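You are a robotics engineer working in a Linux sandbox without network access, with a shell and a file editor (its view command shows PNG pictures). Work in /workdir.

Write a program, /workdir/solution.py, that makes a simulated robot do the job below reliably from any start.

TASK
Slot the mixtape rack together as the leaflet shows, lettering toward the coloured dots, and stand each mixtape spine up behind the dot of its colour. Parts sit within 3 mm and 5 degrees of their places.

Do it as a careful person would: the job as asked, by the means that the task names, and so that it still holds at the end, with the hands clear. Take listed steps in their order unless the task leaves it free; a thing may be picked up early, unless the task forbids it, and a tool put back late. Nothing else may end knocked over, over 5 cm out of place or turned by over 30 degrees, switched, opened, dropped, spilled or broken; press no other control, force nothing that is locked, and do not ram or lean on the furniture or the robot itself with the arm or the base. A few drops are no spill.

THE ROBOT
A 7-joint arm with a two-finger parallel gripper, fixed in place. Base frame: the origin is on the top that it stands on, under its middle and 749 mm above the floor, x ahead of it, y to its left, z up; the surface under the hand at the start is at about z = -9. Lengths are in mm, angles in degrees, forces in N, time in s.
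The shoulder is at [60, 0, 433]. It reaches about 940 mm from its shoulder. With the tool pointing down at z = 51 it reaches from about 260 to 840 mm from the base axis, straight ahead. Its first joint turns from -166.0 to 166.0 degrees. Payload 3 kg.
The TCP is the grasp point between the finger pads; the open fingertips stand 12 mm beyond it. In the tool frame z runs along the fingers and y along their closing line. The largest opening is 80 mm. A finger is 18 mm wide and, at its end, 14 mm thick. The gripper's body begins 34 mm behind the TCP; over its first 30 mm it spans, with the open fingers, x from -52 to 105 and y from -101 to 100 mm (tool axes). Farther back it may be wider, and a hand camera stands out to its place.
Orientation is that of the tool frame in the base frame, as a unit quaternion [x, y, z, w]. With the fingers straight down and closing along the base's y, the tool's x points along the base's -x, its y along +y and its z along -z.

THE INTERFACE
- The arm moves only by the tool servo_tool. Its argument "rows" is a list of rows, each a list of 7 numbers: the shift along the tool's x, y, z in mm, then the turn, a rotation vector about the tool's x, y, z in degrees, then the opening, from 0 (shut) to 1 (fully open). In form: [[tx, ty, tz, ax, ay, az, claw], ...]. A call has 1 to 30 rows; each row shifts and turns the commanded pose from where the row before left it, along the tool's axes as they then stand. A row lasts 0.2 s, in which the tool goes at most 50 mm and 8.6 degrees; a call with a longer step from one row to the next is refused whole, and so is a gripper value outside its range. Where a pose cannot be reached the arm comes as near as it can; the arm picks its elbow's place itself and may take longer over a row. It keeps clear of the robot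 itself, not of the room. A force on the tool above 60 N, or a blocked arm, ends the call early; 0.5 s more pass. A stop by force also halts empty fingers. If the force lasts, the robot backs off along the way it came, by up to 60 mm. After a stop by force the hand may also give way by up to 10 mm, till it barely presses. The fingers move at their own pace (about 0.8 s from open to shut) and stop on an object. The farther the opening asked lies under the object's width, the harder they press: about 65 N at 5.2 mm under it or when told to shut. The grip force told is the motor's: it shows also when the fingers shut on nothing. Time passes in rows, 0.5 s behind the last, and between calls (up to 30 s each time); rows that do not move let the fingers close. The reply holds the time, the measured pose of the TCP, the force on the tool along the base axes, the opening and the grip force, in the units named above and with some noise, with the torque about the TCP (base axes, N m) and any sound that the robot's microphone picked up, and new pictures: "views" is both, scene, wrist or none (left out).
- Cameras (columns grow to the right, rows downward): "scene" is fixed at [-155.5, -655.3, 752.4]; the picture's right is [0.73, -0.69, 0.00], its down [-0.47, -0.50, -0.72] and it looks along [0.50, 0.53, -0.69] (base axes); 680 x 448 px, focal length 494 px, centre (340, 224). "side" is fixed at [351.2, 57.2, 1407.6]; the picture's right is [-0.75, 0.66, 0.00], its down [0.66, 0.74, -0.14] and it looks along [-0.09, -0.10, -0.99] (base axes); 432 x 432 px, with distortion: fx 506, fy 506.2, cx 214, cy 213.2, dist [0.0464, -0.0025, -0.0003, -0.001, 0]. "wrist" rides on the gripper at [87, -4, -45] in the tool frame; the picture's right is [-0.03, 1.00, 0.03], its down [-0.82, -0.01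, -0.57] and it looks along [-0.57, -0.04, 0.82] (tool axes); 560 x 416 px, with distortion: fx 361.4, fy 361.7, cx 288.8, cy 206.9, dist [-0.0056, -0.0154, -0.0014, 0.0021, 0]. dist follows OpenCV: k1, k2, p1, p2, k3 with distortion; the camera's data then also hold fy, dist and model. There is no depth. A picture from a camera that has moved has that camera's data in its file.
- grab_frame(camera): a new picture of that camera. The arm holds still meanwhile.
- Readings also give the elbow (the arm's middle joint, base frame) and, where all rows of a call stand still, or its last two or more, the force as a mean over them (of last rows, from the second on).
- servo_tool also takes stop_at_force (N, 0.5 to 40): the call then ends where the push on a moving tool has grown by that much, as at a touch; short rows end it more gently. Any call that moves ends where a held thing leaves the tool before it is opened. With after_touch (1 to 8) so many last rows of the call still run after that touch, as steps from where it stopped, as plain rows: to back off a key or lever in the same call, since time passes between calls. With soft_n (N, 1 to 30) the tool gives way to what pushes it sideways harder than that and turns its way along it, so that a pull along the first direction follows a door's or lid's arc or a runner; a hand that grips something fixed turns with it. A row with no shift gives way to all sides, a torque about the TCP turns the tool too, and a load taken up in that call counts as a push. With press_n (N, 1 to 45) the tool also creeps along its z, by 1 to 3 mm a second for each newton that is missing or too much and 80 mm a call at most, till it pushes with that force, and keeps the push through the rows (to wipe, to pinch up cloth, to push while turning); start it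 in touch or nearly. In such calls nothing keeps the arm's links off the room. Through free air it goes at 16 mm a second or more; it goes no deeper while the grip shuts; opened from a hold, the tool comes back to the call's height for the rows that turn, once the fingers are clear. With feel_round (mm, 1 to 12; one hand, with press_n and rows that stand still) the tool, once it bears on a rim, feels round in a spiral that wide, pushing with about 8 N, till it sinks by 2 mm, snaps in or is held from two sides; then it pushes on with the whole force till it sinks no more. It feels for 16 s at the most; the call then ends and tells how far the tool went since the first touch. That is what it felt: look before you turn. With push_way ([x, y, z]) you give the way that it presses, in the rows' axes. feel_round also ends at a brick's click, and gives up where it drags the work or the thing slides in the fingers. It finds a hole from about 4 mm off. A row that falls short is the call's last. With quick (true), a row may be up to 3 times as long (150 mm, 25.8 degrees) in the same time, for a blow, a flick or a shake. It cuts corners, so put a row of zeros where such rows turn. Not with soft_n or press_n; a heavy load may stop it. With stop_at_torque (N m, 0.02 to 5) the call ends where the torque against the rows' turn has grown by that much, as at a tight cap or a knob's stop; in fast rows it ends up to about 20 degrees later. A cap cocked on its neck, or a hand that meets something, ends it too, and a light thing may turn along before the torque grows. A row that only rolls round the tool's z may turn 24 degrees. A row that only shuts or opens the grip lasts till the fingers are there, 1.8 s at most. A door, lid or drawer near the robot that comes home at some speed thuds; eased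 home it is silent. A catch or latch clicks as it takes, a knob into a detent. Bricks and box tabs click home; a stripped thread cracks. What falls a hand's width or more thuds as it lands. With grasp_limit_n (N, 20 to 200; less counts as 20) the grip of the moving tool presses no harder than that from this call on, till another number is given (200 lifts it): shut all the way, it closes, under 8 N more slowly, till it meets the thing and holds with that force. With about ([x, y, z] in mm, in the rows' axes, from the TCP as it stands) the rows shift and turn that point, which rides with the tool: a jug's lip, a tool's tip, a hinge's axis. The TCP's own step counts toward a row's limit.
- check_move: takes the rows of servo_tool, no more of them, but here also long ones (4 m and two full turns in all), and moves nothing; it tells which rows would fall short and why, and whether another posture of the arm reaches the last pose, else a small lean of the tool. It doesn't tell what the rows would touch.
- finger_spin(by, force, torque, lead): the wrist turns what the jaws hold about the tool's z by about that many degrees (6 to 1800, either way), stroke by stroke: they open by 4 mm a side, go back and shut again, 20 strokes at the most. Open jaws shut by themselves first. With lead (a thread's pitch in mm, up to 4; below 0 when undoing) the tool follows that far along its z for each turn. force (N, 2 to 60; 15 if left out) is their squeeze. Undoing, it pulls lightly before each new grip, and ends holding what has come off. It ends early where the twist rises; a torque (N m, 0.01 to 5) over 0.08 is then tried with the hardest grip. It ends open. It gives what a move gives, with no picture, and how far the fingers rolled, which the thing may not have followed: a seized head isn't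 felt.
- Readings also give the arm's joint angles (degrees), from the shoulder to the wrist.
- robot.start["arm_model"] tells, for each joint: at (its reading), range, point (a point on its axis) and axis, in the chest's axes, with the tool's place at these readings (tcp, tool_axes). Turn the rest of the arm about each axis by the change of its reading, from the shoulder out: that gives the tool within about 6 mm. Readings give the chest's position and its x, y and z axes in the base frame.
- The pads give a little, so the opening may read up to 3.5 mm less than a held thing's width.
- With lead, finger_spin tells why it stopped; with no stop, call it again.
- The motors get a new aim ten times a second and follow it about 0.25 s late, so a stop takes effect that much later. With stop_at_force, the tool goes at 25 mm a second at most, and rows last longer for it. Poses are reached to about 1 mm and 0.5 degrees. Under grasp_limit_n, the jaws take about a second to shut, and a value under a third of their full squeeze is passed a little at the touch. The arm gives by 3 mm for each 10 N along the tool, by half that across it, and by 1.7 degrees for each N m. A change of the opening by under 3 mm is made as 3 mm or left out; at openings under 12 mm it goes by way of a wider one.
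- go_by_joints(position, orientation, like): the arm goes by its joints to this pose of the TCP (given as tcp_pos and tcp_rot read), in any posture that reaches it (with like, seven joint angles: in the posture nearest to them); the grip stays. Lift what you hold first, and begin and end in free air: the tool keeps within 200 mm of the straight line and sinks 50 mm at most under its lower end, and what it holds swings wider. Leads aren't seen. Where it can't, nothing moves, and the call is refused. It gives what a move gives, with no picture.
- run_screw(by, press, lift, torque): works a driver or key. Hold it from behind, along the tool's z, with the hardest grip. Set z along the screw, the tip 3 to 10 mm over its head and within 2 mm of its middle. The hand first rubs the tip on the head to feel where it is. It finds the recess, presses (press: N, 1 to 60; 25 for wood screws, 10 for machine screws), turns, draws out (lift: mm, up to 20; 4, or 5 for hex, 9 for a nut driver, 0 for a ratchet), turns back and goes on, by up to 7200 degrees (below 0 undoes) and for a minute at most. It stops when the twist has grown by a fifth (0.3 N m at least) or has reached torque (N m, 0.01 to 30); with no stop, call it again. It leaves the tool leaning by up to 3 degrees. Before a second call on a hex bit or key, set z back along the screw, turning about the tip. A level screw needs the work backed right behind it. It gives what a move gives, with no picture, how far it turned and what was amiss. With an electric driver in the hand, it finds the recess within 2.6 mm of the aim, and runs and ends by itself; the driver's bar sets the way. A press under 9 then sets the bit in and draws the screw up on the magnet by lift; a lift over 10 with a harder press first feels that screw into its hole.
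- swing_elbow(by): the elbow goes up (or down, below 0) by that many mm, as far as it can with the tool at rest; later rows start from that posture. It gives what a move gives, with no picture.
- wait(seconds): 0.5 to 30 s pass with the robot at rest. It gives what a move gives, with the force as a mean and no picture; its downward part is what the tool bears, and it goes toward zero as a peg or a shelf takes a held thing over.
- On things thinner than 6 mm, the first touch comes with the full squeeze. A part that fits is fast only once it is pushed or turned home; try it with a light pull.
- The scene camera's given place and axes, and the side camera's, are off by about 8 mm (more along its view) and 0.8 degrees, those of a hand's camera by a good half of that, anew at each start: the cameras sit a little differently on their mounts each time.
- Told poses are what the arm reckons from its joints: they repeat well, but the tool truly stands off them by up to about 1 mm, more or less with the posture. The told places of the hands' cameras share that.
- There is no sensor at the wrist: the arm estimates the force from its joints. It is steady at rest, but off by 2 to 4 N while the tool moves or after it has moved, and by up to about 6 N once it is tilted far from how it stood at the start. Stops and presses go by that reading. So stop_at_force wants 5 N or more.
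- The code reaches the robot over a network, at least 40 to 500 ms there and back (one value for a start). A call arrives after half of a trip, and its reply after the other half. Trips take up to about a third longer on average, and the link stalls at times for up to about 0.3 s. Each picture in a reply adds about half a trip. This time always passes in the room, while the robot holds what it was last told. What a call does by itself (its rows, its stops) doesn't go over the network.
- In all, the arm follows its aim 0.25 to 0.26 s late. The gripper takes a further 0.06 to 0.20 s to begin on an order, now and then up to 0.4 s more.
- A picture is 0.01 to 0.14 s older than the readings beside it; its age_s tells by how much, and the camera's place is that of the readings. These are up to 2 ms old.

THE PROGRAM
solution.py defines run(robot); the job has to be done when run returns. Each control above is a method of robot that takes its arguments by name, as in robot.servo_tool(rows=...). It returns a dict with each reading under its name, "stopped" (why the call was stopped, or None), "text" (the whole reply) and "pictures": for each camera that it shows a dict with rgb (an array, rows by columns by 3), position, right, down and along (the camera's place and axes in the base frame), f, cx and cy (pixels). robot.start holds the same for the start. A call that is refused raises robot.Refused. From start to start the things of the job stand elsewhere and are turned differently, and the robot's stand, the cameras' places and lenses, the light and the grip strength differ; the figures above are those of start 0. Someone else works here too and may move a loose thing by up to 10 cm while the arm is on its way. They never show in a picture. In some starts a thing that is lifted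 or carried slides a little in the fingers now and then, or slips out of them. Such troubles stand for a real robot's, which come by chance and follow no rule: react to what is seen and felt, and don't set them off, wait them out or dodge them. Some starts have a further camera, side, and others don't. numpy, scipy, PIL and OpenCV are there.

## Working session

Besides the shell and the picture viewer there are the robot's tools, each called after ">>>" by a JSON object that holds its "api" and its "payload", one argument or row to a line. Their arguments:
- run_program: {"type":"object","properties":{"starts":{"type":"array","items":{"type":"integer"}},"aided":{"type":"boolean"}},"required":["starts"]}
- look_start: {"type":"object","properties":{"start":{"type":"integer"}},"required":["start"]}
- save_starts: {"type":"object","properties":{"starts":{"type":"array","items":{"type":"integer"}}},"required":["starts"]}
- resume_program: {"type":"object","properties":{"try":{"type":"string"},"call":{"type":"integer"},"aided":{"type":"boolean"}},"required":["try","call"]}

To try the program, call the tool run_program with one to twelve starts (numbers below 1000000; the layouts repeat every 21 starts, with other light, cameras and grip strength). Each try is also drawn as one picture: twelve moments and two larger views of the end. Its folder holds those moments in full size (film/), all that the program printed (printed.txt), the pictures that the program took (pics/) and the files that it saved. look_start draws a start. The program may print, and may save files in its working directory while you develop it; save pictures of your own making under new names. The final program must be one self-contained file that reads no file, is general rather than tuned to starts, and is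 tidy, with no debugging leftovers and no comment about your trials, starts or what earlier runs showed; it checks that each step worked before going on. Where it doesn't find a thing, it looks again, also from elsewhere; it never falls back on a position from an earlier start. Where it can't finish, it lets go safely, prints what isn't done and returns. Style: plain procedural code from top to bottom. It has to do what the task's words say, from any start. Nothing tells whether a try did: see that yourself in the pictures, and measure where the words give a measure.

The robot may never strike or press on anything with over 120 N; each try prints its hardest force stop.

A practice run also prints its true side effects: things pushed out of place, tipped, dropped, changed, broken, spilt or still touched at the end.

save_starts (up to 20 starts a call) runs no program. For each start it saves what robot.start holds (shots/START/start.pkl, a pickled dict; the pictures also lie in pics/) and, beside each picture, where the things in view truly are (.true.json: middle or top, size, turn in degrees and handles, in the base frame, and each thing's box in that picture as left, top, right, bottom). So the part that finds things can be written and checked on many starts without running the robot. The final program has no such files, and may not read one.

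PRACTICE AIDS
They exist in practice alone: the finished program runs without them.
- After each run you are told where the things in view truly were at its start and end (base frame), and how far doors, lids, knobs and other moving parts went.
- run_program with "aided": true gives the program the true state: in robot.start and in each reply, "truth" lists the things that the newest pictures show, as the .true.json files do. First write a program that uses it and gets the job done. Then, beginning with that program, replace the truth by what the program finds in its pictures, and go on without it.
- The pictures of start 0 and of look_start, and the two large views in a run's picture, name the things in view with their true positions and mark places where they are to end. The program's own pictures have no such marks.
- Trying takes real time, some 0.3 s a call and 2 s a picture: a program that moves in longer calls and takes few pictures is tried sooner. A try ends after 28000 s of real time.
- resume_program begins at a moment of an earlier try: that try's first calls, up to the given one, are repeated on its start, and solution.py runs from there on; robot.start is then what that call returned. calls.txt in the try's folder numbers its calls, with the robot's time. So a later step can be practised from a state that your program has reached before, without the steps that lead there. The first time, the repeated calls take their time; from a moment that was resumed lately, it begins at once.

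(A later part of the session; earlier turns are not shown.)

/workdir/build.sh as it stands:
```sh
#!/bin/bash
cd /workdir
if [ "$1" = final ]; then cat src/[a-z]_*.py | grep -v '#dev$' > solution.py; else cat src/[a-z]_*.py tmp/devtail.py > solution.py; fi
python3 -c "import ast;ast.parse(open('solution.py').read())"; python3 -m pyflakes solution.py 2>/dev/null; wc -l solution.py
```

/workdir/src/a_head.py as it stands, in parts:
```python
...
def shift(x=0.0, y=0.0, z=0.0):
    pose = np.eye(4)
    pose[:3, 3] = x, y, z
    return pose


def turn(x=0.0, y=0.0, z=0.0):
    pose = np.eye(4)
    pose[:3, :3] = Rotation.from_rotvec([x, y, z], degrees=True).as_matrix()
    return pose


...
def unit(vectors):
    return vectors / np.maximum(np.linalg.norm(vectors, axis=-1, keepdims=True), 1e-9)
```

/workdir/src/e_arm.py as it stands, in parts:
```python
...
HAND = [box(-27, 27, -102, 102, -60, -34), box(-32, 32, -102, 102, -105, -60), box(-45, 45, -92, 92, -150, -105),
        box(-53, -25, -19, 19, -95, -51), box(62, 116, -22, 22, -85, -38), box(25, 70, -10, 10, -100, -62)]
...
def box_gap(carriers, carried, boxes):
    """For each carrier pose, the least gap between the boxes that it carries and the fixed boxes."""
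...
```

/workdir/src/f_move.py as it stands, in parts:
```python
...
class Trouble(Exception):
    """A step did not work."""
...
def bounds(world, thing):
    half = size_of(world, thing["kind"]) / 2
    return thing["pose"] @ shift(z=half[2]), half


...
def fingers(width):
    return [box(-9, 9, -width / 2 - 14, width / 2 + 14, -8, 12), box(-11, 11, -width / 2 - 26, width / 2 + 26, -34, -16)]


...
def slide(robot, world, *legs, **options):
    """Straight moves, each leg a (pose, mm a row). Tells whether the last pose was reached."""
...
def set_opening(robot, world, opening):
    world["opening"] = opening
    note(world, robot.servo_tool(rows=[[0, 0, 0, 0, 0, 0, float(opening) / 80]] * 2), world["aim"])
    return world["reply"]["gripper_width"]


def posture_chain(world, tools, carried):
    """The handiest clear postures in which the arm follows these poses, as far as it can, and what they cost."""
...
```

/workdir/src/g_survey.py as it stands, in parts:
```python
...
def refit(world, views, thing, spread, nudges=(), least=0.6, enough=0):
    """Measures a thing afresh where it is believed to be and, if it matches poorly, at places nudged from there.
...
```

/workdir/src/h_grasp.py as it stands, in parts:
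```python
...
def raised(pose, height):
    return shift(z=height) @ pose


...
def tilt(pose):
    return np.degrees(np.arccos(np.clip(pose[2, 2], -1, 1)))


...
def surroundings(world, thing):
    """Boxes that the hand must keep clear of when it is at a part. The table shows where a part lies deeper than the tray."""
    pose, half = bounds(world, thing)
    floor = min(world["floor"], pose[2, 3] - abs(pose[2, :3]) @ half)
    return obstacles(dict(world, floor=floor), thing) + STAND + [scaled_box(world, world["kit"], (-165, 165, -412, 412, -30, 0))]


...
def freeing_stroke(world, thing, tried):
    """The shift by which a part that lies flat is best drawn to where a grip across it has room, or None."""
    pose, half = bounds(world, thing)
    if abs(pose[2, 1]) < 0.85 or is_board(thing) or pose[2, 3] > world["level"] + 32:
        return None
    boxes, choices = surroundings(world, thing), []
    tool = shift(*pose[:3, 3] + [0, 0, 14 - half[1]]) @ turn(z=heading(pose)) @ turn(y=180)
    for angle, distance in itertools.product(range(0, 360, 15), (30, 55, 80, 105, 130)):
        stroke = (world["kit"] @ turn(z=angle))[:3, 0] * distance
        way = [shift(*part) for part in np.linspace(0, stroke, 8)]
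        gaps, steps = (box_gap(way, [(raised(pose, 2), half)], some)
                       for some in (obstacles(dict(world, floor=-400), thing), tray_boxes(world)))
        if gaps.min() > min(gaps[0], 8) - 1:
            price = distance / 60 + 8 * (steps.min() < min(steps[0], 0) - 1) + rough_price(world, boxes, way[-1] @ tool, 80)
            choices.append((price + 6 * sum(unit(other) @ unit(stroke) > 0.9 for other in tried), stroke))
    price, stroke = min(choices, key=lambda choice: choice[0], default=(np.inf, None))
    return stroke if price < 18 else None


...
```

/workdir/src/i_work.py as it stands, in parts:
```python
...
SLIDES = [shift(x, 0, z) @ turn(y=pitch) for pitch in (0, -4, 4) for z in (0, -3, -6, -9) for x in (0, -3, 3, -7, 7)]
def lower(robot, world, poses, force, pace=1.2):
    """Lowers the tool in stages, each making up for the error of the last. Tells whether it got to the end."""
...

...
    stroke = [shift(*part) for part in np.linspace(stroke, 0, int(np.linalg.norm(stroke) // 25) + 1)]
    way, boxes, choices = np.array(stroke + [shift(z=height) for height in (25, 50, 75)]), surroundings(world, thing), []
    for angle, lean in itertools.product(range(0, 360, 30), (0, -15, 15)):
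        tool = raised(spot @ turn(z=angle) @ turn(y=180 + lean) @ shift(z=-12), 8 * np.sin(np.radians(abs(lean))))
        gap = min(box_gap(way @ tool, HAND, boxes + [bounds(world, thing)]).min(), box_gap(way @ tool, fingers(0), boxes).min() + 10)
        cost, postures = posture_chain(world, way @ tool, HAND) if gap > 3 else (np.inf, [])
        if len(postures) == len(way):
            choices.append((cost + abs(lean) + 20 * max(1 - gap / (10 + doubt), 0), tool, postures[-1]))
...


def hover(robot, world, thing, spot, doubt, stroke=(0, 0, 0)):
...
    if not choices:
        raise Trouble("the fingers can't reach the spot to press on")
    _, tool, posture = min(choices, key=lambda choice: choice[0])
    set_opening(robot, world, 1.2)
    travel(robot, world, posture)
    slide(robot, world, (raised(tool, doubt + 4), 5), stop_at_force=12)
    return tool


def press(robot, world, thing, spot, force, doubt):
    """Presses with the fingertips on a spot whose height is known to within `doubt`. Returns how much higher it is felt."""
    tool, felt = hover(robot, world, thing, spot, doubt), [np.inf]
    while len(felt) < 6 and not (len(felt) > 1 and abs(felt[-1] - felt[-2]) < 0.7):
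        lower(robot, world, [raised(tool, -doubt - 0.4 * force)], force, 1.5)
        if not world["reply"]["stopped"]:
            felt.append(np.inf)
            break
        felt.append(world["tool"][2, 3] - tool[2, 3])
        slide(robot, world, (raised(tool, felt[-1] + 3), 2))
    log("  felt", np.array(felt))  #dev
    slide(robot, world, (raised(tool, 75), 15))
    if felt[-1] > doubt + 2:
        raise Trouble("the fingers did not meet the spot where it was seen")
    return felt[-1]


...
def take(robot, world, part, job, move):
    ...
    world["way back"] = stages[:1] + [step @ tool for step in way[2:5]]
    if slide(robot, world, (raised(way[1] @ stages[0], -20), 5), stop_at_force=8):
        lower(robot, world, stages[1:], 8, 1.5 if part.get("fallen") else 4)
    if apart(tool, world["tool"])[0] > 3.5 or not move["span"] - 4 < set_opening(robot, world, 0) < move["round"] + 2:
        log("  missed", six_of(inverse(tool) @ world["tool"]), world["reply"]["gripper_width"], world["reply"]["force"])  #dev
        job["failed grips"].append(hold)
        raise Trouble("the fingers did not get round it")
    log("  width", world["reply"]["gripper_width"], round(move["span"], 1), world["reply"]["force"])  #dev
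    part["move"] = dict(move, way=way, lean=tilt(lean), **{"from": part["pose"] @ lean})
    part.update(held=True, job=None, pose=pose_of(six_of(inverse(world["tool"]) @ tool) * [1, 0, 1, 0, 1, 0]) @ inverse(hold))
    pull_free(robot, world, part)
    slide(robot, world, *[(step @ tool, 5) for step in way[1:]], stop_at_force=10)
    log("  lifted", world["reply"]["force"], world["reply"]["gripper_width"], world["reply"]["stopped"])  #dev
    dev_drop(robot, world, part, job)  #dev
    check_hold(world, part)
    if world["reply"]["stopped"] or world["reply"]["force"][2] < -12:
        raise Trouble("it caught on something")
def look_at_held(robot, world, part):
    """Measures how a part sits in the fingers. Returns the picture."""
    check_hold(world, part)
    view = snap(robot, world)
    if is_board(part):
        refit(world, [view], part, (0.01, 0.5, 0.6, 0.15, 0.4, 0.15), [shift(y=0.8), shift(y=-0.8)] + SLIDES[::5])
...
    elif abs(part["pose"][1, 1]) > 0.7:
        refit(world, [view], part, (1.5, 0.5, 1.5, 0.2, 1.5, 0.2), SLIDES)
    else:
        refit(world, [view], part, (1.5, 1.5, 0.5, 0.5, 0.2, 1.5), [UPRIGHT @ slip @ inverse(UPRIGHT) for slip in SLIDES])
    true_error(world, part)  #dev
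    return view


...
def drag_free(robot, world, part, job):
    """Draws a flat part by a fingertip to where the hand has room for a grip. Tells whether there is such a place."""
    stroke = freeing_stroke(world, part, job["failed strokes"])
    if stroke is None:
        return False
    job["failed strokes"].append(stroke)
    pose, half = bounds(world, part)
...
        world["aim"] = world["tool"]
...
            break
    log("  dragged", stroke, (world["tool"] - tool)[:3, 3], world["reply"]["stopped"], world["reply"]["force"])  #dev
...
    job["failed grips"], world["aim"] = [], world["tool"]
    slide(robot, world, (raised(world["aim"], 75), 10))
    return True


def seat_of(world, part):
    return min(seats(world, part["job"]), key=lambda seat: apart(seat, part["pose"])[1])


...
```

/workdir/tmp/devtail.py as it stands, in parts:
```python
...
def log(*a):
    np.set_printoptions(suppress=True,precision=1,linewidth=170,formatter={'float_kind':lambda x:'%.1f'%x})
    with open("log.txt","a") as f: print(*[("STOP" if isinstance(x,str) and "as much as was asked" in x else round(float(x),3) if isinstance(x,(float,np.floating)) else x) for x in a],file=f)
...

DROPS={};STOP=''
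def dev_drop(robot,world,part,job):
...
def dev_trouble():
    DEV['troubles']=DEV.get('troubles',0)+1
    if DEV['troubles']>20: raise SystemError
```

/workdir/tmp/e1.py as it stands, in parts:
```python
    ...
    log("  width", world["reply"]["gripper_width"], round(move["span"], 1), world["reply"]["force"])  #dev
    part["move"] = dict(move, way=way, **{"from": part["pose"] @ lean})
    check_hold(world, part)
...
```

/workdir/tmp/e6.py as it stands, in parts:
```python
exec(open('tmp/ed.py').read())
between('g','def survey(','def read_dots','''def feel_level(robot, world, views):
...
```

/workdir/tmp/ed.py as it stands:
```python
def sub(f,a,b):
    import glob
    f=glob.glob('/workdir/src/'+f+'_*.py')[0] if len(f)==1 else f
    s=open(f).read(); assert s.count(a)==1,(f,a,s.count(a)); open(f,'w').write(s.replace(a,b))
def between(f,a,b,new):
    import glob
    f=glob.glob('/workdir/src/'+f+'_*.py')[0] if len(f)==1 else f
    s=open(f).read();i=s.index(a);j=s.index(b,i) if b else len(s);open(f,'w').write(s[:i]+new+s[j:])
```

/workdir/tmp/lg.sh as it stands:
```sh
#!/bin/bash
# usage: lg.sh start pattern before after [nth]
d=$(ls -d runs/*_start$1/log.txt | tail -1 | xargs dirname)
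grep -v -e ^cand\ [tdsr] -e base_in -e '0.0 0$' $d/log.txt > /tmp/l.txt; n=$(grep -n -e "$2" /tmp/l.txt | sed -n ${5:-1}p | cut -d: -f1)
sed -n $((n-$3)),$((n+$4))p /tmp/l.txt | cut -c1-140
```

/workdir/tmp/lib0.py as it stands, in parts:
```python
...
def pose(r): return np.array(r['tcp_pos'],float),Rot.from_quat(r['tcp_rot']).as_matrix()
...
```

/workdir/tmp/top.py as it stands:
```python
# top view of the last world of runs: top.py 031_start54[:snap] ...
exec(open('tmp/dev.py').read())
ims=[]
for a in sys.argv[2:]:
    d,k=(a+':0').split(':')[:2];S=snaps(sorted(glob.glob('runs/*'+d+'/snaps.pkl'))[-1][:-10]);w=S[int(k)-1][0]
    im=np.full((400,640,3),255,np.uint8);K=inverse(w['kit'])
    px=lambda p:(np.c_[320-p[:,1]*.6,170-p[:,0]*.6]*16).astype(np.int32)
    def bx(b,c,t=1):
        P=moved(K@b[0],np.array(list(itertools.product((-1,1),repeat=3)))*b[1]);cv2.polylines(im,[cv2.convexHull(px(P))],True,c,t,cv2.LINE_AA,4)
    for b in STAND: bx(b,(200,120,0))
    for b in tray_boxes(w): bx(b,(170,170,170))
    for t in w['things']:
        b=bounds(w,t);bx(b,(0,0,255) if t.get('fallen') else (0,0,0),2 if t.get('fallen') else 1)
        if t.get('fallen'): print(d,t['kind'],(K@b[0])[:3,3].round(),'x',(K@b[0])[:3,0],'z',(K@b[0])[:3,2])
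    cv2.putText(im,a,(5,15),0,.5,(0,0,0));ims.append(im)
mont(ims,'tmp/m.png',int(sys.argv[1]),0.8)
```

```bash
cd /workdir && grep -c near_tray src/d_find.py && python3 - <<'E'
exec(open('tmp/ed.py').read())
between('i','''    tool = hover(robot, world, part, raised(shift(*pose[:3, 3])''','''def seat_of''','''    spot = raised(shift(*pose[:3, 3]), half[1] / abs(pose[2, 1]))
    if not pressing_poses(world, part, spot, 6, stroke):
        return len(job["failed strokes"]) % 4 > 0 and drag_free(robot, world, part, job)
    lower(robot, world, [raised(hover(robot, world, part, spot, 6, stroke), -5)], 6, 0.7)
    tool, force = world["tool"], np.array(world["reply"]["force"])
    count = int(np.linalg.norm(stroke) // 14)
    for _ in range(count):
        world["aim"] = world["tool"]
        slide(robot, world, (shift(*stroke / count) @ world["aim"], 4), press_n=7, push_way=(-tool[2, :3]).tolist())
        if world["reply"]["stopped"] or (force - world["reply"]["force"]) @ unit(stroke) > 9:
            break
    log("  dragged", stroke, (world["tool"] - tool)[:3, 3], world["reply"]["stopped"], world["reply"]["force"])  #dev
    part["pose"] = shift(*(world["tool"] - tool)[:2, 3]) @ part["pose"]
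    job["failed grips"], world["aim"] = [], world["tool"]
    slide(robot, world, (raised(world["aim"], 75), 10))
    return True


''')
between('i','''def hover(''','''    set_opening(robot, world, 1.2)''','''def pressing_poses(world, thing, spot, doubt, stroke):
    """The ways to set the fingertips on a spot with room for a stroke from there, as (price, tool's pose, posture over it)."""
    stroke = [shift(*part) for part in np.linspace(stroke, 0, int(np.linalg.norm(stroke) // 25) + 1)]
    way, boxes, choices = np.array(stroke + [shift(z=height) for height in (25, 50, 75)]), surroundings(world, thing), []
    for angle, lean in itertools.product(range(0, 360, 30), (0, -15, 15)):
        tool = raised(spot @ turn(z=angle) @ turn(y=180 + lean) @ shift(z=-12), 8 * np.sin(np.radians(abs(lean))))
        gap = min(box_gap(way @ tool, HAND, boxes + [bounds(world, thing)]).min(), box_gap(way @ tool, fingers(0), boxes).min() + 10)
        cost, postures = posture_chain(world, way @ tool, HAND) if gap > 3 else (np.inf, [])
        if len(postures) == len(way):
            choices.append((cost + abs(lean) + 20 * max(1 - gap / (10 + doubt), 0), tool, postures[-1]))
    return choices


def hover(robot, world, thing, spot, doubt, stroke=(0, 0, 0)):
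    """Brings the fingertips together and over a spot. Returns the tool's pose at the spot."""
    choices = pressing_poses(world, thing, spot, doubt, stroke)
    if not choices:
        raise Trouble("the fingers can't reach the spot to press on")
    _, tool, posture = min(choices, key=lambda choice: choice[0])
''')
sub('i','"""Presses with shut fingers on a spot','"""Presses with the fingertips on a spot')
sub('i','''    elif abs(part["pose"][1, 1]) > 0.7:
        refit(world, [view], part, (1.5, 0.5, 1.5, 0.2, 1.5, 0.2), SLIDES)''','''    elif abs(part["pose"][1, 1]) > 0.7 and part["move"]["lean"] > 10:
        rolls = [turn(x=share * part["move"]["lean"]) for share in (-1, 1, -0.5, 0.5)]
        refit(world, [view], part, (1.5, 2, 1.5, 3, 1.5, 0.2), rolls + SLIDES)
    elif abs(part["pose"][1, 1]) > 0.7:
        refit(world, [view], part, (1.5, 0.5, 1.5, 0.2, 1.5, 0.2), SLIDES)''')
sub('i','''dict(move, way=way, **{"from"''','''dict(move, way=way, lean=tilt(lean), **{"from"''')
sub('h','''3 * (steps.min() < min(steps[0], 0) - 1)''','''8 * (steps.min() < min(steps[0], 0) - 1)''')
sub('tmp/devtail.py',"DROPS={'divider':(3,),'tape':(3,8)}","DROPS={}")
sub('tmp/devtail.py',"DEV['troubles']>12","DEV['troubles']>20")
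E
./build.sh
```

```text
2
1985 solution.py
```

>>> {"api": "run_program", "payload": {
  "starts": [89,90,91,92,93,94,95,96,97,98,99,100],
  "aided": true
}}

```text
start 89: the simulator could not run this start; take another

start 90: the program ran to its end; ended at 1948 s after 874 calls; force stops 3, the hardest at 69 N; side effects: none; picture: runs/033_start90/film.png
truly, at the start (base frame, mm): rack divider middle [255.0, 250.0, 39.0], turned -170.0 degrees; rack divider middle [263.0, 204.0, 39.0], turned 11.0 degrees; rack divider middle [272.0, 158.0, 39.0], turned -170.0 degrees; rack divider middle [280.0, 112.0, 39.0], turned -170.0 degrees; front rail middle [194.0, -131.0, 27.0], turned 110.0 degrees; rack sign middle [447.0, -88.0, 58.0], turned 100.0 degrees; red mixtape middle [469.0, -466.0, 43.0], turned -170.0 degrees; orange mixtape middle [306.0, -440.0, 43.0], turned 11.0 degrees; yellow mixtape middle [446.0, -396.0, 43.0], turned -170.0 degrees; green mixtape middle [300.0, -404.0, 43.0], turned -170.0 degrees; teal mixtape middle [420.0, -325.0, 43.0], turned -170.0 degrees; blue mixtape middle [313.0, -476.0, 43.0], turned -170.0 degrees; purple mixtape middle [453.0, -432.0, 43.0], turned -170.0 degrees; pink mixtape middle [440.0, -359.0, 43.0], turned -170.0 degrees; white mixtape middle [293.0, -367.0, 43.0], turned 11.0 degrees; tape rack base middle [321.0, -111.0, 25.0], turned -80.0 degrees
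truly, at the end (base frame, mm): rack divider middle [291.0, 49.0, 44.0], turned -166.0 degrees; rack divider middle [319.0, -56.0, 44.0], turned 14.0 degrees; rack divider middle [346.0, -161.0, 44.0], turned -166.0 degrees; rack divider middle [374.0, -266.0, 44.0], turned -165.0 degrees; front rail middle [275.0, -123.0, 56.0], turned 105.0 degrees; rack sign middle [390.0, -93.0, 87.0], turned -75.0 degrees; red mixtape middle [296.0, 29.0, 64.0], turned -164.0 degrees; orange mixtape middle [306.0, -3.0, 64.0], turned -164.0 degrees; yellow mixtape middle [315.0, -36.0, 64.0], turned 14.0 degrees; green mixtape middle [293.0, -390.0, 44.0], turned -170.0 degrees; teal mixtape middle [332.0, -108.0, 64.0], turned 15.0 degrees; blue mixtape middle [341.0, -141.0, 64.0], turned -165.0 degrees; purple mixtape middle [352.0, -180.0, 64.0], turned -166.0 degrees; pink mixtape middle [359.0, -214.0, 64.0], turned -165.0 degrees; white mixtape middle [293.0, -362.0, 44.0], turned 10.0 degrees; tape rack base middle [332.0, -108.0, 25.0], turned -75.0 degrees
the mixtape for dot 4: the fingers don't hold it
the mixtape for dot 4: it is not where it was
the mixtape for dot 4: it is not where it was
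the mixtape for dot 4: it is not where it was
the mixtape for dot 4: no grip brings it to its place
the mixtape for dot 9: it is not where it was
the mixtape for dot 9: the fingers did not get round it
the mixtape for dot 9: the fingers did not get round it
the mixtape for dot 9: the fingers did not get round it
the mixtape for dot 9: the fingers did not get round it
the mixtape for dot 9: the fingers did not get round it
the mixtape for dot 9: the fingers did not get round it
the mixtape for dot 9: the fingers did not get round it
the mixtape for dot 4: it is not where it was
the mixtape for dot 4: it is not where it was
the mixtape for dot 4: it is not where it was
the mixtape for dot 4: no grip brings it to its place
the mixtape for dot 9: it is not where it was
the mixtape for dot 9: it is not where it was
the mixtape for dot 9: it is not where it was
the mixtape for dot 9: it is not where it was
the mixtape for dot 9: it is not where it was
the mixtape for dot 9: it is not where it was
gave up

start 91: the program ran to its end; ended at 1059 s after 469 calls; force stops 1, the hardest at 60 N; side effects: wj swift foot tipped; wj swift collar tipped; wj swift knob tipped; picture: runs/033_start91/film.png
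truly, at the start (base frame, mm): rack divider middle [345.0, 132.0, 36.0], turned 171.0 degrees; rack divider middle [346.0, 85.0, 36.0], turned 172.0 degrees; rack divider middle [331.0, 42.0, 36.0], turned 171.0 degrees; rack divider middle [324.0, -4.0, 36.0], turned 171.0 degrees; front rail middle [166.0, -204.0, 24.0], turned 81.0 degrees; rack sign middle [414.0, -243.0, 55.0], turned 81.0 degrees; red mixtape middle [304.0, -599.0, 40.0], turned 171.0 degrees; orange mixtape middle [171.0, -524.0, 40.0], turned 172.0 degrees; yellow mixtape middle [315.0, -528.0, 40.0], turned 171.0 degrees; green mixtape middle [177.0, -488.0, 40.0], turned 171.0 degrees; teal mixtape middle [326.0, -456.0, 40.0], turned 171.0 degrees; blue mixtape middle [165.0, -559.0, 40.0], turned 171.0 degrees; purple mixtape middle [309.0, -563.0, 40.0], turned 171.0 degrees; pink mixtape middle [320.0, -492.0, 40.0], turned -9.0 degrees; white mixtape middle [182.0, -452.0, 40.0], turned 171.0 degrees; tape rack base middle [290.0, -223.0, 23.0], turned -99.0 degrees
truly, at the end (base frame, mm): rack divider middle [315.0, -66.0, 41.0], turned 171.0 degrees; rack divider middle [298.0, -171.0, 41.0], turned 171.0 degrees; rack divider middle [282.0, -276.0, 41.0], turned 171.0 degrees; rack divider middle [265.0, -381.0, 41.0], turned 172.0 degrees; front rail middle [232.0, -215.0, 53.0], turned 81.0 degrees; rack sign middle [347.0, -232.0, 83.0], turned -99.0 degrees; red mixtape middle [310.0, -85.0, 60.0], turned -8.0 degrees; orange mixtape middle [306.0, -118.0, 60.0], turned -9.0 degrees; yellow mixtape middle [301.0, -151.0, 60.0], turned -9.0 degrees; green mixtape middle [294.0, -190.0, 60.0], turned 171.0 degrees; teal mixtape middle [290.0, -223.0, 60.0], turned -9.0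 degrees; blue mixtape middle [285.0, -256.0, 60.0], turned 172.0 degrees; purple mixtape middle [279.0, -296.0, 60.0], turned 171.0 degrees; pink mixtape middle [274.0, -329.0, 60.0], turned 171.0 degrees; white mixtape middle [269.0, -362.0, 60.0], turned 171.0 degrees; tape rack base middle [290.0, -224.0, 23.0], turned -99.0 degrees
divider 3: the fingers don't hold it
The rack is built and all mixtapes are in their places.

start 92: the program ran to its end; ended at 1068 s after 443 calls; force stops 0; side effects: none; picture: runs/033_start92/film.png
truly, at the start (base frame, mm): rack divider middle [330.0, 103.0, 36.0], turned 167.0 degrees; rack divider middle [320.0, 58.0, 36.0], turned 167.0 degrees; rack divider middle [310.0, 13.0, 36.0], turned 167.0 degrees; rack divider middle [300.0, -33.0, 36.0], turned 167.0 degrees; front rail middle [126.0, -225.0, 23.0], turned 77.0 degrees; rack sign middle [375.0, -281.0, 54.0], turned 77.0 degrees; red mixtape middle [239.0, -634.0, 40.0], turned 167.0 degrees; orange mixtape middle [109.0, -549.0, 40.0], turned 167.0 degrees; yellow mixtape middle [255.0, -563.0, 40.0], turned 167.0 degrees; green mixtape middle [118.0, -513.0, 40.0], turned 167.0 degrees; teal mixtape middle [271.0, -491.0, 40.0], turned 167.0 degrees; blue mixtape middle [101.0, -585.0, 40.0], turned 167.0 degrees; purple mixtape middle [247.0, -599.0, 40.0], turned 167.0 degrees; pink mixtape middle [263.0, -527.0, 40.0], turned 167.0 degrees; white mixtape middle [126.0, -477.0, 40.0], turned 167.0 degrees; mixtape rack leaflet middle [586.0, -124.0, 128.0], turned -102.0 degrees
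truly, at the end (base frame, mm): rack divider middle [286.0, -95.0, 40.0], turned 167.0 degrees; rack divider middle [262.0, -200.0, 40.0], turned 167.0 degrees; rack divider middle [238.0, -306.0, 40.0], turned 167.0 degrees; rack divider middle [214.0, -411.0, 40.0], turned 167.0 degrees; front rail middle [193.0, -240.0, 52.0], turned 77.0 degrees; rack sign middle [308.0, -266.0, 83.0], turned -103.0 degrees; red mixtape middle [281.0, -114.0, 61.0], turned 168.0 degrees; orange mixtape middle [275.0, -147.0, 61.0], turned -12.0 degrees; yellow mixtape middle [267.0, -180.0, 61.0], turned -13.0 degrees; green mixtape middle [258.0, -220.0, 61.0], turned -14.0 degrees; teal mixtape middle [251.0, -253.0, 60.0], turned -13.0 degrees; blue mixtape middle [243.0, -286.0, 60.0], turned 167.0 degrees; purple mixtape middle [233.0, -325.0, 60.0], turned 167.0 degrees; pink mixtape middle [227.0, -358.0, 60.0], turned -13.0 degrees; white mixtape middle [218.0, -391.0, 60.0], turned 168.0 degrees; tape rack base middle [250.0, -253.0, 22.0], turned -103.0 degrees
The rack is built and all mixtapes are in their places.

start 93: the program ran to its end; ended at 943 s after 430 calls; force stops 0; side effects: none; picture: runs/033_start93/film.png
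truly, at the start (base frame, mm): rack divider middle [274.0, 185.0, 35.0], turned -168.0 degrees; rack divider middle [284.0, 139.0, 35.0], turned -168.0 degrees; rack divider middle [294.0, 92.0, 35.0], turned -168.0 degrees; rack divider middle [304.0, 45.0, 35.0], turned -168.0 degrees; front rail middle [225.0, -211.0, 22.0], turned 102.0 degrees; rack sign middle [482.0, -156.0, 54.0], turned 102.0 degrees; red mixtape middle [508.0, -546.0, 39.0], turned -168.0 degrees; orange mixtape middle [350.0, -522.0, 39.0], turned -168.0 degrees; yellow mixtape middle [492.0, -472.0, 39.0], turned -168.0 degrees; green mixtape middle [333.0, -487.0, 39.0], turned -168.0 degrees; teal mixtape middle [476.0, -398.0, 39.0], turned -168.0 degrees; blue mixtape middle [358.0, -559.0, 39.0], turned -168.0 degrees; purple mixtape middle [500.0, -509.0, 39.0], turned -168.0 degrees; pink mixtape middle [484.0, -435.0, 39.0], turned -168.0 degrees; white mixtape middle [334.0, -448.0, 39.0], turned -168.0 degrees; tape rack base middle [353.0, -183.0, 21.0], turned -78.0 degrees
truly, at the end (base frame, mm): rack divider middle [318.0, -19.0, 40.0], turned -168.0 degrees; rack divider middle [342.0, -129.0, 40.0], turned -168.0 degrees; rack divider middle [365.0, -238.0, 40.0], turned -168.0 degrees; rack divider middle [389.0, -347.0, 40.0], turned -168.0 degrees; front rail middle [294.0, -196.0, 52.0], turned 102.0 degrees; rack sign middle [413.0, -171.0, 84.0], turned -78.0 degrees; red mixtape middle [322.0, -40.0, 61.0], turned 13.0 degrees; orange mixtape middle [331.0, -74.0, 61.0], turned 12.0 degrees; yellow mixtape middle [336.0, -109.0, 60.0], turned -168.0 degrees; green mixtape middle [347.0, -149.0, 61.0], turned -169.0 degrees; teal mixtape middle [354.0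, -183.0, 61.0], turned 12.0 degrees; blue mixtape middle [361.0, -218.0, 60.0], turned -168.0 degrees; purple mixtape middle [369.0, -259.0, 60.0], turned -168.0 degrees; pink mixtape middle [377.0, -293.0, 60.0], turned 12.0 degrees; white mixtape middle [385.0, -327.0, 61.0], turned -168.0 degrees; tape rack base middle [353.0, -183.0, 21.0], turned -78.0 degrees
The rack is built and all mixtapes are in their places.

start 94: the program ran to its end; ended at 994 s after 436 calls; force stops 0; side effects: none; picture: runs/033_start94/film.png
truly, at the start (base frame, mm): rack divider middle [276.0, -619.0, 36.0], turned -3.0 degrees; rack divider middle [278.0, -572.0, 36.0], turned -3.0 degrees; rack divider middle [287.0, -526.0, 36.0], turned -3.0 degrees; rack divider middle [284.0, -478.0, 36.0], turned -3.0 degrees; front rail middle [427.0, -256.0, 23.0], turned -93.0 degrees; rack sign middle [168.0, -241.0, 55.0], turned -93.0 degrees; red mixtape middle [247.0, 136.0, 40.0], turned -3.0 degrees; orange mixtape middle [391.0, 72.0, 40.0], turned -3.0 degrees; yellow mixtape middle [242.0, 62.0, 40.0], turned -3.0 degrees; green mixtape middle [388.0, 34.0, 40.0], turned -3.0 degrees; teal mixtape middle [238.0, -13.0, 40.0], turned -3.0 degrees; blue mixtape middle [393.0, 109.0, 40.0], turned -3.0 degrees; purple mixtape middle [245.0, 99.0, 40.0], turned -3.0 degrees; pink mixtape middle [240.0, 25.0, 40.0], turned -3.0 degrees; white mixtape middle [386.0, -3.0, 40.0], turned -3.0 degrees; tape rack base middle [298.0, -249.0, 22.0], turned 87.0 degrees
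truly, at the end (base frame, mm): rack divider middle [288.0, -413.0, 41.0], turned -3.0 degrees; rack divider middle [295.0, -304.0, 41.0], turned -3.0 degrees; rack divider middle [301.0, -194.0, 41.0], turned -3.0 degrees; rack divider middle [308.0, -84.0, 41.0], turned -3.0 degrees; front rail middle [358.0, -252.0, 53.0], turned -93.0 degrees; rack sign middle [238.0, -245.0, 84.0], turned 86.0 degrees; red mixtape middle [290.0, -393.0, 61.0], turned -3.0 degrees; orange mixtape middle [291.0, -358.0, 61.0], turned 177.0 degrees; yellow mixtape middle [294.0, -324.0, 61.0], turned -3.0 degrees; green mixtape middle [296.0, -283.0, 61.0], turned -3.0 degrees; teal mixtape middle [298.0, -249.0, 61.0], turned -4.0 degrees; blue mixtape middle [300.0, -214.0, 61.0], turned 177.0 degrees; purple mixtape middle [303.0, -173.0, 61.0], turned -4.0 degrees; pink mixtape middle [306.0, -139.0, 61.0], turned -4.0 degrees; white mixtape middle [307.0, -104.0, 61.0], turned -3.0 degrees; tape rack base middle [298.0, -249.0, 22.0], turned 87.0 degrees
The rack is built and all mixtapes are in their places.

start 95: the program ran to its end; ended at 1264 s after 516 calls; force stops 1, the hardest at 60 N; side effects: none; picture: runs/033_start95/film.png
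truly, at the start (base frame, mm): rack divider middle [317.0, -56.0, 39.0], turned 173.0 degrees; rack divider middle [312.0, -102.0, 39.0], turned 173.0 degrees; rack divider middle [306.0, -148.0, 39.0], turned 173.0 degrees; rack divider middle [306.0, -195.0, 39.0], turned 173.0 degrees; front rail middle [145.0, -408.0, 27.0], turned -89.0 degrees; rack sign middle [399.0, -435.0, 58.0], turned 83.0 degrees; red mixtape middle [298.0, -801.0, 43.0], turned 173.0 degrees; orange mixtape middle [160.0, -728.0, 43.0], turned 173.0 degrees; yellow mixtape middle [307.0, -728.0, 43.0], turned 173.0 degrees; green mixtape middle [165.0, -691.0, 43.0], turned 173.0 degrees; teal mixtape middle [316.0, -655.0, 43.0], turned 173.0 degrees; blue mixtape middle [156.0, -764.0, 43.0], turned 173.0 degrees; purple mixtape middle [302.0, -764.0, 43.0], turned 173.0 degrees; pink mixtape middle [311.0, -691.0, 43.0], turned 173.0 degrees; white mixtape middle [169.0, -655.0, 43.0], turned 173.0 degrees; tape rack base middle [272.0, -419.0, 25.0], turned -97.0 degrees
truly, at the end (base frame, mm): rack divider middle [293.0, -258.0, 44.0], turned 173.0 degrees; rack divider middle [279.0, -365.0, 44.0], turned 173.0 degrees; rack divider middle [265.0, -473.0, 44.0], turned 173.0 degrees; rack divider middle [252.0, -581.0, 44.0], turned 173.0 degrees; front rail middle [214.0, -412.0, 56.0], turned -97.0 degrees; rack sign middle [331.0, -427.0, 87.0], turned -97.0 degrees; red mixtape middle [290.0, -278.0, 64.0], turned -7.0 degrees; orange mixtape middle [286.0, -312.0, 64.0], turned 172.0 degrees; yellow mixtape middle [282.0, -345.0, 64.0], turned 173.0 degrees; green mixtape middle [277.0, -386.0, 64.0], turned 172.0 degrees; teal mixtape middle [272.0, -419.0, 64.0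], turned -7.0 degrees; blue mixtape middle [268.0, -453.0, 64.0], turned 173.0 degrees; purple mixtape middle [263.0, -493.0, 64.0], turned 173.0 degrees; pink mixtape middle [259.0, -527.0, 64.0], turned -7.0 degrees; white mixtape middle [254.0, -560.0, 64.0], turned 173.0 degrees; tape rack base middle [272.0, -419.0, 25.0], turned -97.0 degrees
the mixtape for dot 1: the fingers did not get round it
the mixtape for dot 1: the fingers did not get round it
The rack is built and all mixtapes are in their places.

start 96: the program ran to its end; ended at 535 s after 241 calls; force stops 0; side effects: none; picture: runs/033_start96/film.png
truly, at the start (base frame, mm): rack divider middle [284.0, 188.0, 32.0], turned -175.0 degrees; rack divider middle [287.0, 144.0, 32.0], turned -175.0 degrees; rack divider middle [291.0, 99.0, 32.0], turned -176.0 degrees; rack divider middle [295.0, 54.0, 32.0], turned -175.0 degrees; front rail middle [189.0, -174.0, 20.0], turned 95.0 degrees; rack sign middle [435.0, -154.0, 50.0], turned 94.0 degrees; red mixtape middle [411.0, -519.0, 36.0], turned -175.0 degrees; orange mixtape middle [267.0, -478.0, 36.0], turned -175.0 degrees; yellow mixtape middle [406.0, -449.0, 36.0], turned -175.0 degrees; green mixtape middle [264.0, -442.0, 36.0], turned -174.0 degrees; teal mixtape middle [400.0, -378.0, 36.0], turned 4.0 degrees; blue mixtape middle [270.0, -513.0, 36.0], turned -175.0 degrees; purple mixtape middle [408.0, -484.0, 36.0], turned -175.0 degrees; pink mixtape middle [403.0, -413.0, 36.0], turned -175.0 degrees; white mixtape middle [262.0, -407.0, 36.0], turned -175.0 degrees; tape rack base middle [312.0, -164.0, 19.0], turned -85.0 degrees
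truly, at the end (base frame, mm): rack divider middle [300.0, -8.0, 37.0], turned -175.0 degrees; rack divider middle [308.0, -112.0, 37.0], turned -175.0 degrees; rack divider middle [317.0, -216.0, 37.0], turned -175.0 degrees; rack divider middle [325.0, -321.0, 37.0], turned -176.0 degrees; front rail middle [189.0, -174.0, 20.0], turned 95.0 degrees; rack sign middle [451.0, -138.0, 16.0], turned 95.0 degrees; red mixtape middle [411.0, -520.0, 36.0], turned -175.0 degrees; orange mixtape middle [267.0, -478.0, 36.0], turned -175.0 degrees; yellow mixtape middle [406.0, -449.0, 36.0], turned -175.0 degrees; green mixtape middle [265.0, -442.0, 36.0], turned -174.0 degrees; teal mixtape middle [400.0, -378.0, 36.0], turned 4.0 degrees; blue mixtape middle [270.0, -513.0, 36.0], turned -175.0 degrees; purple mixtape middle [409.0, -484.0, 36.0], turned -175.0 degrees; pink mixtape middle [403.0, -413.0, 36.0], turned -175.0 degrees; white mixtape middle [262.0, -407.0, 36.0], turned -175.0 degrees; tape rack base middle [312.0, -164.0, 19.0], turned -85.0 degrees
the sign: the arm was stopped on its way (the held thing left the tool; the commanded pose is now the measured one)
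the sign: no grip brings it to its place
the sign: no grip brings it to its place
the sign: no grip brings it to its place
the sign: no grip brings it to its place
Not done: the sign, the front rail, the mixtape for dot 1, the mixtape for dot 2, the mixtape for dot 3, the mixtape for dot 4, the mixtape for dot 5, the mixtape for dot 6, the mixtape for dot 7, the mixtape for dot 8, the mixtape for dot 9

start 97: the program ran to its end; ended at 1307 s after 585 calls; force stops 0; side effects: none; picture: runs/033_start97/film.png
truly, at the start (base frame, mm): rack divider middle [272.0, -175.0, 35.0], turned -51.0 degrees; rack divider middle [309.0, -149.0, 35.0], turned -51.0 degrees; rack divider middle [344.0, -120.0, 35.0], turned -51.0 degrees; rack divider middle [380.0, -92.0, 35.0], turned -51.0 degrees; front rail middle [629.0, -49.0, 23.0], turned -141.0 degrees; rack sign middle [472.0, 144.0, 54.0], turned -141.0 degrees; red mixtape middle [789.0, 333.0, 39.0], turned -51.0 degrees; orange mixtape middle [837.0, 189.0, 39.0], turned -51.0 degrees; yellow mixtape middle [734.0, 288.0, 39.0], turned -51.0 degrees; green mixtape middle [809.0, 167.0, 39.0], turned -51.0 degrees; teal mixtape middle [678.0, 243.0, 39.0], turned -51.0 degrees; blue mixtape middle [864.0, 212.0, 39.0], turned -51.0 degrees; purple mixtape middle [765.0, 306.0, 39.0], turned 128.0 degrees; pink mixtape middle [706.0, 265.0, 39.0], turned -51.0 degrees; white mixtape middle [781.0, 144.0, 39.0], turned -51.0 degrees; tape rack base middle [550.0, 48.0, 22.0], turned 39.0 degrees
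truly, at the end (base frame, mm): rack divider middle [428.0, -52.0, 40.0], turned -51.0 degrees; rack divider middle [510.0, 15.0, 40.0], turned -51.0 degrees; rack divider middle [592.0, 81.0, 40.0], turned -51.0 degrees; rack divider middle [674.0, 147.0, 40.0], turned -51.0 degrees; front rail middle [588.0, 3.0, 52.0], turned -141.0 degrees; rack sign middle [515.0, 92.0, 82.0], turned 39.0 degrees; red mixtape middle [444.0, -39.0, 59.0], turned 130.0 degrees; orange mixtape middle [469.0, -19.0, 60.0], turned -51.0 degrees; yellow mixtape middle [495.0, 2.0, 59.0], turned -51.0 degrees; green mixtape middle [526.0, 27.0, 59.0], turned -51.0 degrees; teal mixtape middle [596.0, 303.0, 13.0], turned -6.0 degrees; blue mixtape middle [577.0, 69.0, 59.0], turned 129.0 degrees; purple mixtape middle [607.0, 94.0, 60.0], turned 128.0 degrees; pink mixtape middle [633.0, 115.0, 60.0], turned 129.0 degrees; white mixtape middle [658.0, 135.0, 60.0], turned -51.0 degrees; tape rack base middle [551.0, 48.0, 22.0], turned 39.0 degrees
the mixtape for dot 2: the fingers don't hold it
the mixtape for dot 3: the fingers don't hold it
the mixtape for dot 5: the arm was stopped on its way (the held thing left the tool; the commanded pose is now the measured one)
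the mixtape for dot 5: no grip brings it to its place
the mixtape for dot 5: it is not where it was
the mixtape for dot 5: no grip brings it to its place
the mixtape for dot 5: no grip brings it to its place
the mixtape for dot 5: it is not where it was
the mixtape for dot 5: no grip brings it to its place
Not done: the mixtape for dot 5

start 98: the program ran to its end; ended at 1152 s after 439 calls; force stops 0; side effects: none; picture: runs/033_start98/film.png
truly, at the start (base frame, mm): rack divider middle [317.0, 351.0, 34.0], turned -177.0 degrees; rack divider middle [320.0, 304.0, 34.0], turned -177.0 degrees; rack divider middle [322.0, 257.0, 34.0], turned -177.0 degrees; rack divider middle [325.0, 209.0, 34.0], turned -177.0 degrees; front rail middle [210.0, -34.0, 22.0], turned 102.0 degrees; rack sign middle [467.0, -13.0, 53.0], turned 93.0 degrees; red mixtape middle [431.0, -397.0, 38.0], turned -177.0 degrees; orange mixtape middle [281.0, -349.0, 38.0], turned -177.0 degrees; yellow mixtape middle [427.0, -322.0, 38.0], turned -178.0 degrees; green mixtape middle [279.0, -312.0, 38.0], turned -177.0 degrees; teal mixtape middle [423.0, -248.0, 38.0], turned -177.0 degrees; blue mixtape middle [283.0, -386.0, 38.0], turned -177.0 degrees; purple mixtape middle [429.0, -360.0, 38.0], turned -177.0 degrees; pink mixtape middle [425.0, -285.0, 38.0], turned -177.0 degrees; white mixtape middle [277.0, -274.0, 38.0], turned 3.0 degrees; tape rack base middle [337.0, -20.0, 20.0], turned -87.0 degrees
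truly, at the end (base frame, mm): rack divider middle [328.0, 144.0, 39.0], turned -177.0 degrees; rack divider middle [334.0, 35.0, 39.0], turned -177.0 degrees; rack divider middle [340.0, -75.0, 39.0], turned -177.0 degrees; rack divider middle [346.0, -185.0, 39.0], turned -177.0 degrees; front rail middle [277.0, -24.0, 51.0], turned 93.0 degrees; rack sign middle [397.0, -17.0, 83.0], turned -87.0 degrees; red mixtape middle [329.0, 124.0, 59.0], turned 3.0 degrees; orange mixtape middle [331.0, 90.0, 59.0], turned -177.0 degrees; yellow mixtape middle [332.0, 55.0, 60.0], turned 3.0 degrees; green mixtape middle [334.0, 14.0, 60.0], turned 4.0 degrees; teal mixtape middle [337.0, -20.0, 59.0], turned -176.0 degrees; blue mixtape middle [338.0, -55.0, 59.0], turned 3.0 degrees; purple mixtape middle [340.0, -96.0, 59.0], turned 4.0 degrees; pink mixtape middle [342.0, -130.0, 59.0], turned -177.0 degrees; white mixtape middle [344.0, -164.0, 59.0], turned 4.0 degrees; tape rack base middle [337.0, -20.0, 20.0], turned -87.0 degrees
The rack is built and all mixtapes are in their places.

start 99: the program ran to its end; ended at 1242 s after 491 calls; force stops 2, the hardest at 60 N; side effects: none; picture: runs/033_start99/film.png
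truly, at the start (base frame, mm): rack divider middle [363.0, 217.0, 31.0], turned 166.0 degrees; rack divider middle [351.0, 171.0, 31.0], turned 166.0 degrees; rack divider middle [339.0, 125.0, 31.0], turned 166.0 degrees; rack divider middle [328.0, 79.0, 31.0], turned 166.0 degrees; front rail middle [145.0, -113.0, 19.0], turned 76.0 degrees; rack sign middle [398.0, -177.0, 51.0], turned 76.0 degrees; red mixtape middle [249.0, -535.0, 36.0], turned 166.0 degrees; orange mixtape middle [119.0, -444.0, 36.0], turned 166.0 degrees; yellow mixtape middle [268.0, -463.0, 36.0], turned 166.0 degrees; green mixtape middle [128.0, -408.0, 36.0], turned 166.0 degrees; teal mixtape middle [286.0, -390.0, 36.0], turned 166.0 degrees; blue mixtape middle [110.0, -481.0, 36.0], turned 166.0 degrees; purple mixtape middle [258.0, -499.0, 36.0], turned 166.0 degrees; pink mixtape middle [277.0, -426.0, 36.0], turned 166.0 degrees; white mixtape middle [137.0, -372.0, 36.0], turned 166.0 degrees; mixtape rack leaflet middle [591.0, -53.0, 124.0], turned -103.0 degrees
truly, at the end (base frame, mm): rack divider middle [312.0, 16.0, 36.0], turned 166.0 degrees; rack divider middle [285.0, -92.0, 36.0], turned 166.0 degrees; rack divider middle [258.0, -199.0, 36.0], turned 166.0 degrees; rack divider middle [231.0, -306.0, 36.0], turned 166.0 degrees; front rail middle [213.0, -130.0, 49.0], turned 76.0 degrees; rack sign middle [329.0, -159.0, 80.0], turned -104.0 degrees; red mixtape middle [307.0, -4.0, 57.0], turned 167.0 degrees; orange mixtape middle [298.0, -38.0, 57.0], turned -14.0 degrees; yellow mixtape middle [290.0, -71.0, 57.0], turned 166.0 degrees; green mixtape middle [281.0, -112.0, 57.0], turned -14.0 degrees; teal mixtape middle [272.0, -145.0, 57.0],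 turned 167.0 degrees; blue mixtape middle [263.0, -179.0, 57.0], turned -14.0 degrees; purple mixtape middle [253.0, -219.0, 57.0], turned -15.0 degrees; pink mixtape middle [244.0, -252.0, 57.0], turned -14.0 degrees; white mixtape middle [236.0, -286.0, 57.0], turned 167.0 degrees; tape rack base middle [272.0, -145.0, 17.0], turned -104.0 degrees
the mixtape for dot 2: the fingers did not meet the spot where it was seen
The rack is built and all mixtapes are in their places.

start 100: the program ran to its end; ended at 1168 s after 461 calls; force stops 0; side effects: wj swift foot tipped; wj swift knob tipped; picture: runs/033_start100/film.png
truly, at the start (base frame, mm): rack divider middle [431.0, 699.0, 37.0], turned 172.0 degrees; rack divider middle [425.0, 655.0, 37.0], turned 172.0 degrees; rack divider middle [419.0, 611.0, 37.0], turned 172.0 degrees; rack divider middle [413.0, 567.0, 37.0], turned 171.0 degrees; front rail middle [261.0, 368.0, 26.0], turned 82.0 degrees; rack sign middle [504.0, 334.0, 55.0], turned 82.0 degrees; red mixtape middle [402.0, -16.0, 41.0], turned 172.0 degrees; orange mixtape middle [271.0, 55.0, 41.0], turned 172.0 degrees; yellow mixtape middle [412.0, 54.0, 41.0], turned 172.0 degrees; green mixtape middle [276.0, 90.0, 41.0], turned 172.0 degrees; teal mixtape middle [422.0, 124.0, 41.0], turned 172.0 degrees; blue mixtape middle [266.0, 20.0, 41.0], turned 172.0 degrees; purple mixtape middle [407.0, 19.0, 41.0], turned 172.0 degrees; pink mixtape middle [417.0, 89.0, 41.0], turned 172.0 degrees; white mixtape middle [281.0, 126.0, 41.0], turned 172.0 degrees; tape rack base middle [383.0, 351.0, 24.0], turned -98.0 degrees
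truly, at the end (base frame, mm): rack divider middle [404.0, 506.0, 42.0], turned 172.0 degrees; rack divider middle [390.0, 403.0, 42.0], turned 172.0 degrees; rack divider middle [375.0, 299.0, 42.0], turned 172.0 degrees; rack divider middle [361.0, 196.0, 42.0], turned 172.0 degrees; front rail middle [326.0, 359.0, 54.0], turned 82.0 degrees; rack sign middle [439.0, 343.0, 83.0], turned -98.0 degrees; red mixtape middle [401.0, 486.0, 61.0], turned 171.0 degrees; orange mixtape middle [397.0, 454.0, 61.0], turned -8.0 degrees; yellow mixtape middle [392.0, 422.0, 61.0], turned 172.0 degrees; green mixtape middle [387.0, 383.0, 61.0], turned -9.0 degrees; teal mixtape middle [382.0, 351.0, 61.0], turned -9.0 degrees; blue mixtape middle [379.0, 319.0, 61.0], turned -8.0 degrees; purple mixtape middle [372.0, 280.0, 61.0], turned 171.0 degrees; pink mixtape middle [368.0, 248.0, 61.0], turned -9.0 degrees; white mixtape middle [364.0, 215.0, 61.0], turned -8.0 degrees; tape rack base middle [382.0, 351.0, 24.0], turned -98.0 degrees
the mixtape for dot 9: the fingers don't hold it
The rack is built and all mixtapes are in their places.
```

```bash
cd /workdir; for s in 90 96 97; do echo "=== $s"; grep -n -e '!!' -e TROUBLE -e UNKNOWN -e 'stand up' -e dragged -e missed runs/033_start$s/log.txt | cut -c1-125 | head -13; done; python3 tmp/top.py 3 start90 start96 start97; cp tmp/m.png tmp/m2.png; tmp/lg.sh 90 'TROUBLE' 4 7
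```

```text
=== 90
277:  !! 725.0 {'stopped in row 16': 'the held thing left the tool; the commanded pose is now the measured one'} [291.9, -405
279:TROUBLE the mixtape for dot 4 the fingers don't hold it [291.9 -405.4 148.9 -14.8 169.2 1.5]
305:UNKNOWN green mixtape [294.0, -390.0, 44.0] -170.0 31 [11.0, 78.0]
306:UNKNOWN white mixtape [292.0, -361.0, 44.0] 10.0 12 [9.0, 79.0]
343:TROUBLE the mixtape for dot 4 it is not where it was [323.2 -201.4 208.7 -52.3 -165.9 -5.8]
367:UNKNOWN green mixtape [294.0, -390.0, 44.0] -170.0 31 [11.0, 78.0]
368:UNKNOWN white mixtape [292.0, -361.0, 44.0] 10.0 12 [9.0, 79.0]
428:  !! 875.1 {'stopped in row 4': 'the force on the tool passed its limit at 60 N (the readings are from after the stop); t
429:  dragged [72.3 34.2 -0.0] [7.6 3.7 0.1] stopped in row 4: the force on the tool passed its limit at 60 N (the readings a
435:  !! 916.2 {'stopped in row 4': 'the force on the tool passed its limit at 69 N (the readings are from after the stop); t
436:  dragged [72.3 34.2 -0.0] [35.1 16.9 0.1] stopped in row 4: the force on the tool passed its limit at 69 N (the readings
443:TROUBLE the mixtape for dot 4 it is not where it was [305.2 202.4 194.3 -49.1 -154.4 -10.5]
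473:UNKNOWN green mixtape [294.0, -390.0, 44.0] -170.0 31 [11.0, 77.0]
=== 96
165:  !! 339.3 {'heard': 'thud'} [402.1, -156.7, 262.7]
166:TROUBLE the sign the arm was stopped on its way (the held thing left the tool; the commanded pose is now the measured one
198:TROUBLE the sign no grip
244:TROUBLE the sign no grip
290:TROUBLE the sign no grip
336:TROUBLE the sign no grip
=== 97
218:  !! 513.7 {'stopped in row 1': 'the held thing left the tool; the commanded pose is now the measured one'} [832.1, 194.9
220:TROUBLE the mixtape for dot 2 the fingers don't hold it [832.1 194.9 86.7 73.2 154.2 -6.0]
256:  !! 615.4 {'stopped in row 14': 'the held thing left the tool; the commanded pose is now the measured one'} [733.8, 287.
258:TROUBLE the mixtape for dot 3 the fingers don't hold it [733.8 287.9 148.0 -162.4 77.3 0.4]
312:  !! 773.7 {'heard': 'thud'} [663.4, 239.5, 289.8]
314:TROUBLE the mixtape for dot 5 the arm was stopped on its way (the held thing left the tool; the commanded pose is now the
343:TROUBLE the mixtape for dot 5 no grip
459:TROUBLE the mixtape for dot 5 it is not where it was [474.5 222.1 204.3 -140.8 111.7 -5.6]
488:TROUBLE the mixtape for dot 5 no grip
535:TROUBLE the mixtape for dot 5 no grip
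583:TROUBLE the mixtape for dot 5 it is not where it was [418.9 172.7 215.6 118.8 -134.8 5.0]
617:TROUBLE the mixtape for dot 5 no grip
start90 tape [202.  67.  33.] x [ 0.02  1.   -0.04] z [0.57 0.02 0.82]
start96 sign [140.  15.  12.] x [-0. -1.  0.] z [ 0.91 -0.   -0.42]
start97 tape [ 169. -197.    5.] x [ 0.71  0.7  -0.09] z [ 0.69 -0.72 -0.08]
  refit tape  [-0.1 0.1 -0.3 0.1 -0.1 -0.1] 0.87 28
  width 16.5 16.4 [1.3, -1.6, 2.0]
  !! 725.0 {'stopped in row 16': 'the held thing left the tool; the commanded pose is now the measured one'} [291.9, -405.4, 148.9]
  lifted [-0.6, -2.2, -0.1] 0.0 stopped in row 16: the held thing left the tool; the commanded pose is now the measured one
TROUBLE the mixtape for dot 4 the fingers don't hold it [291.9 -405.4 148.9 -14.8 169.2 1.5]
 snap 58 t 731.0
  other posture [-49.9 1.0 -12.6 139.9 -11.6 27.7 -152.7] [-78.5 1.1 15.9 139.8 -12.6 27.8 -152.0]
 snap 59 t 734.0
  other posture [-79.3 -1.6 23.7 141.0 20.2 35.1 98.1] [-101.1 -2.1 45.5 141.0 22.0 35.4 97.0]
 snap 60 t 740.7
 snap 61 t 743.5
  refit base  [-0.6 0.5 -0.9 -0.3 0.2 -0.1] 0.95 886
```

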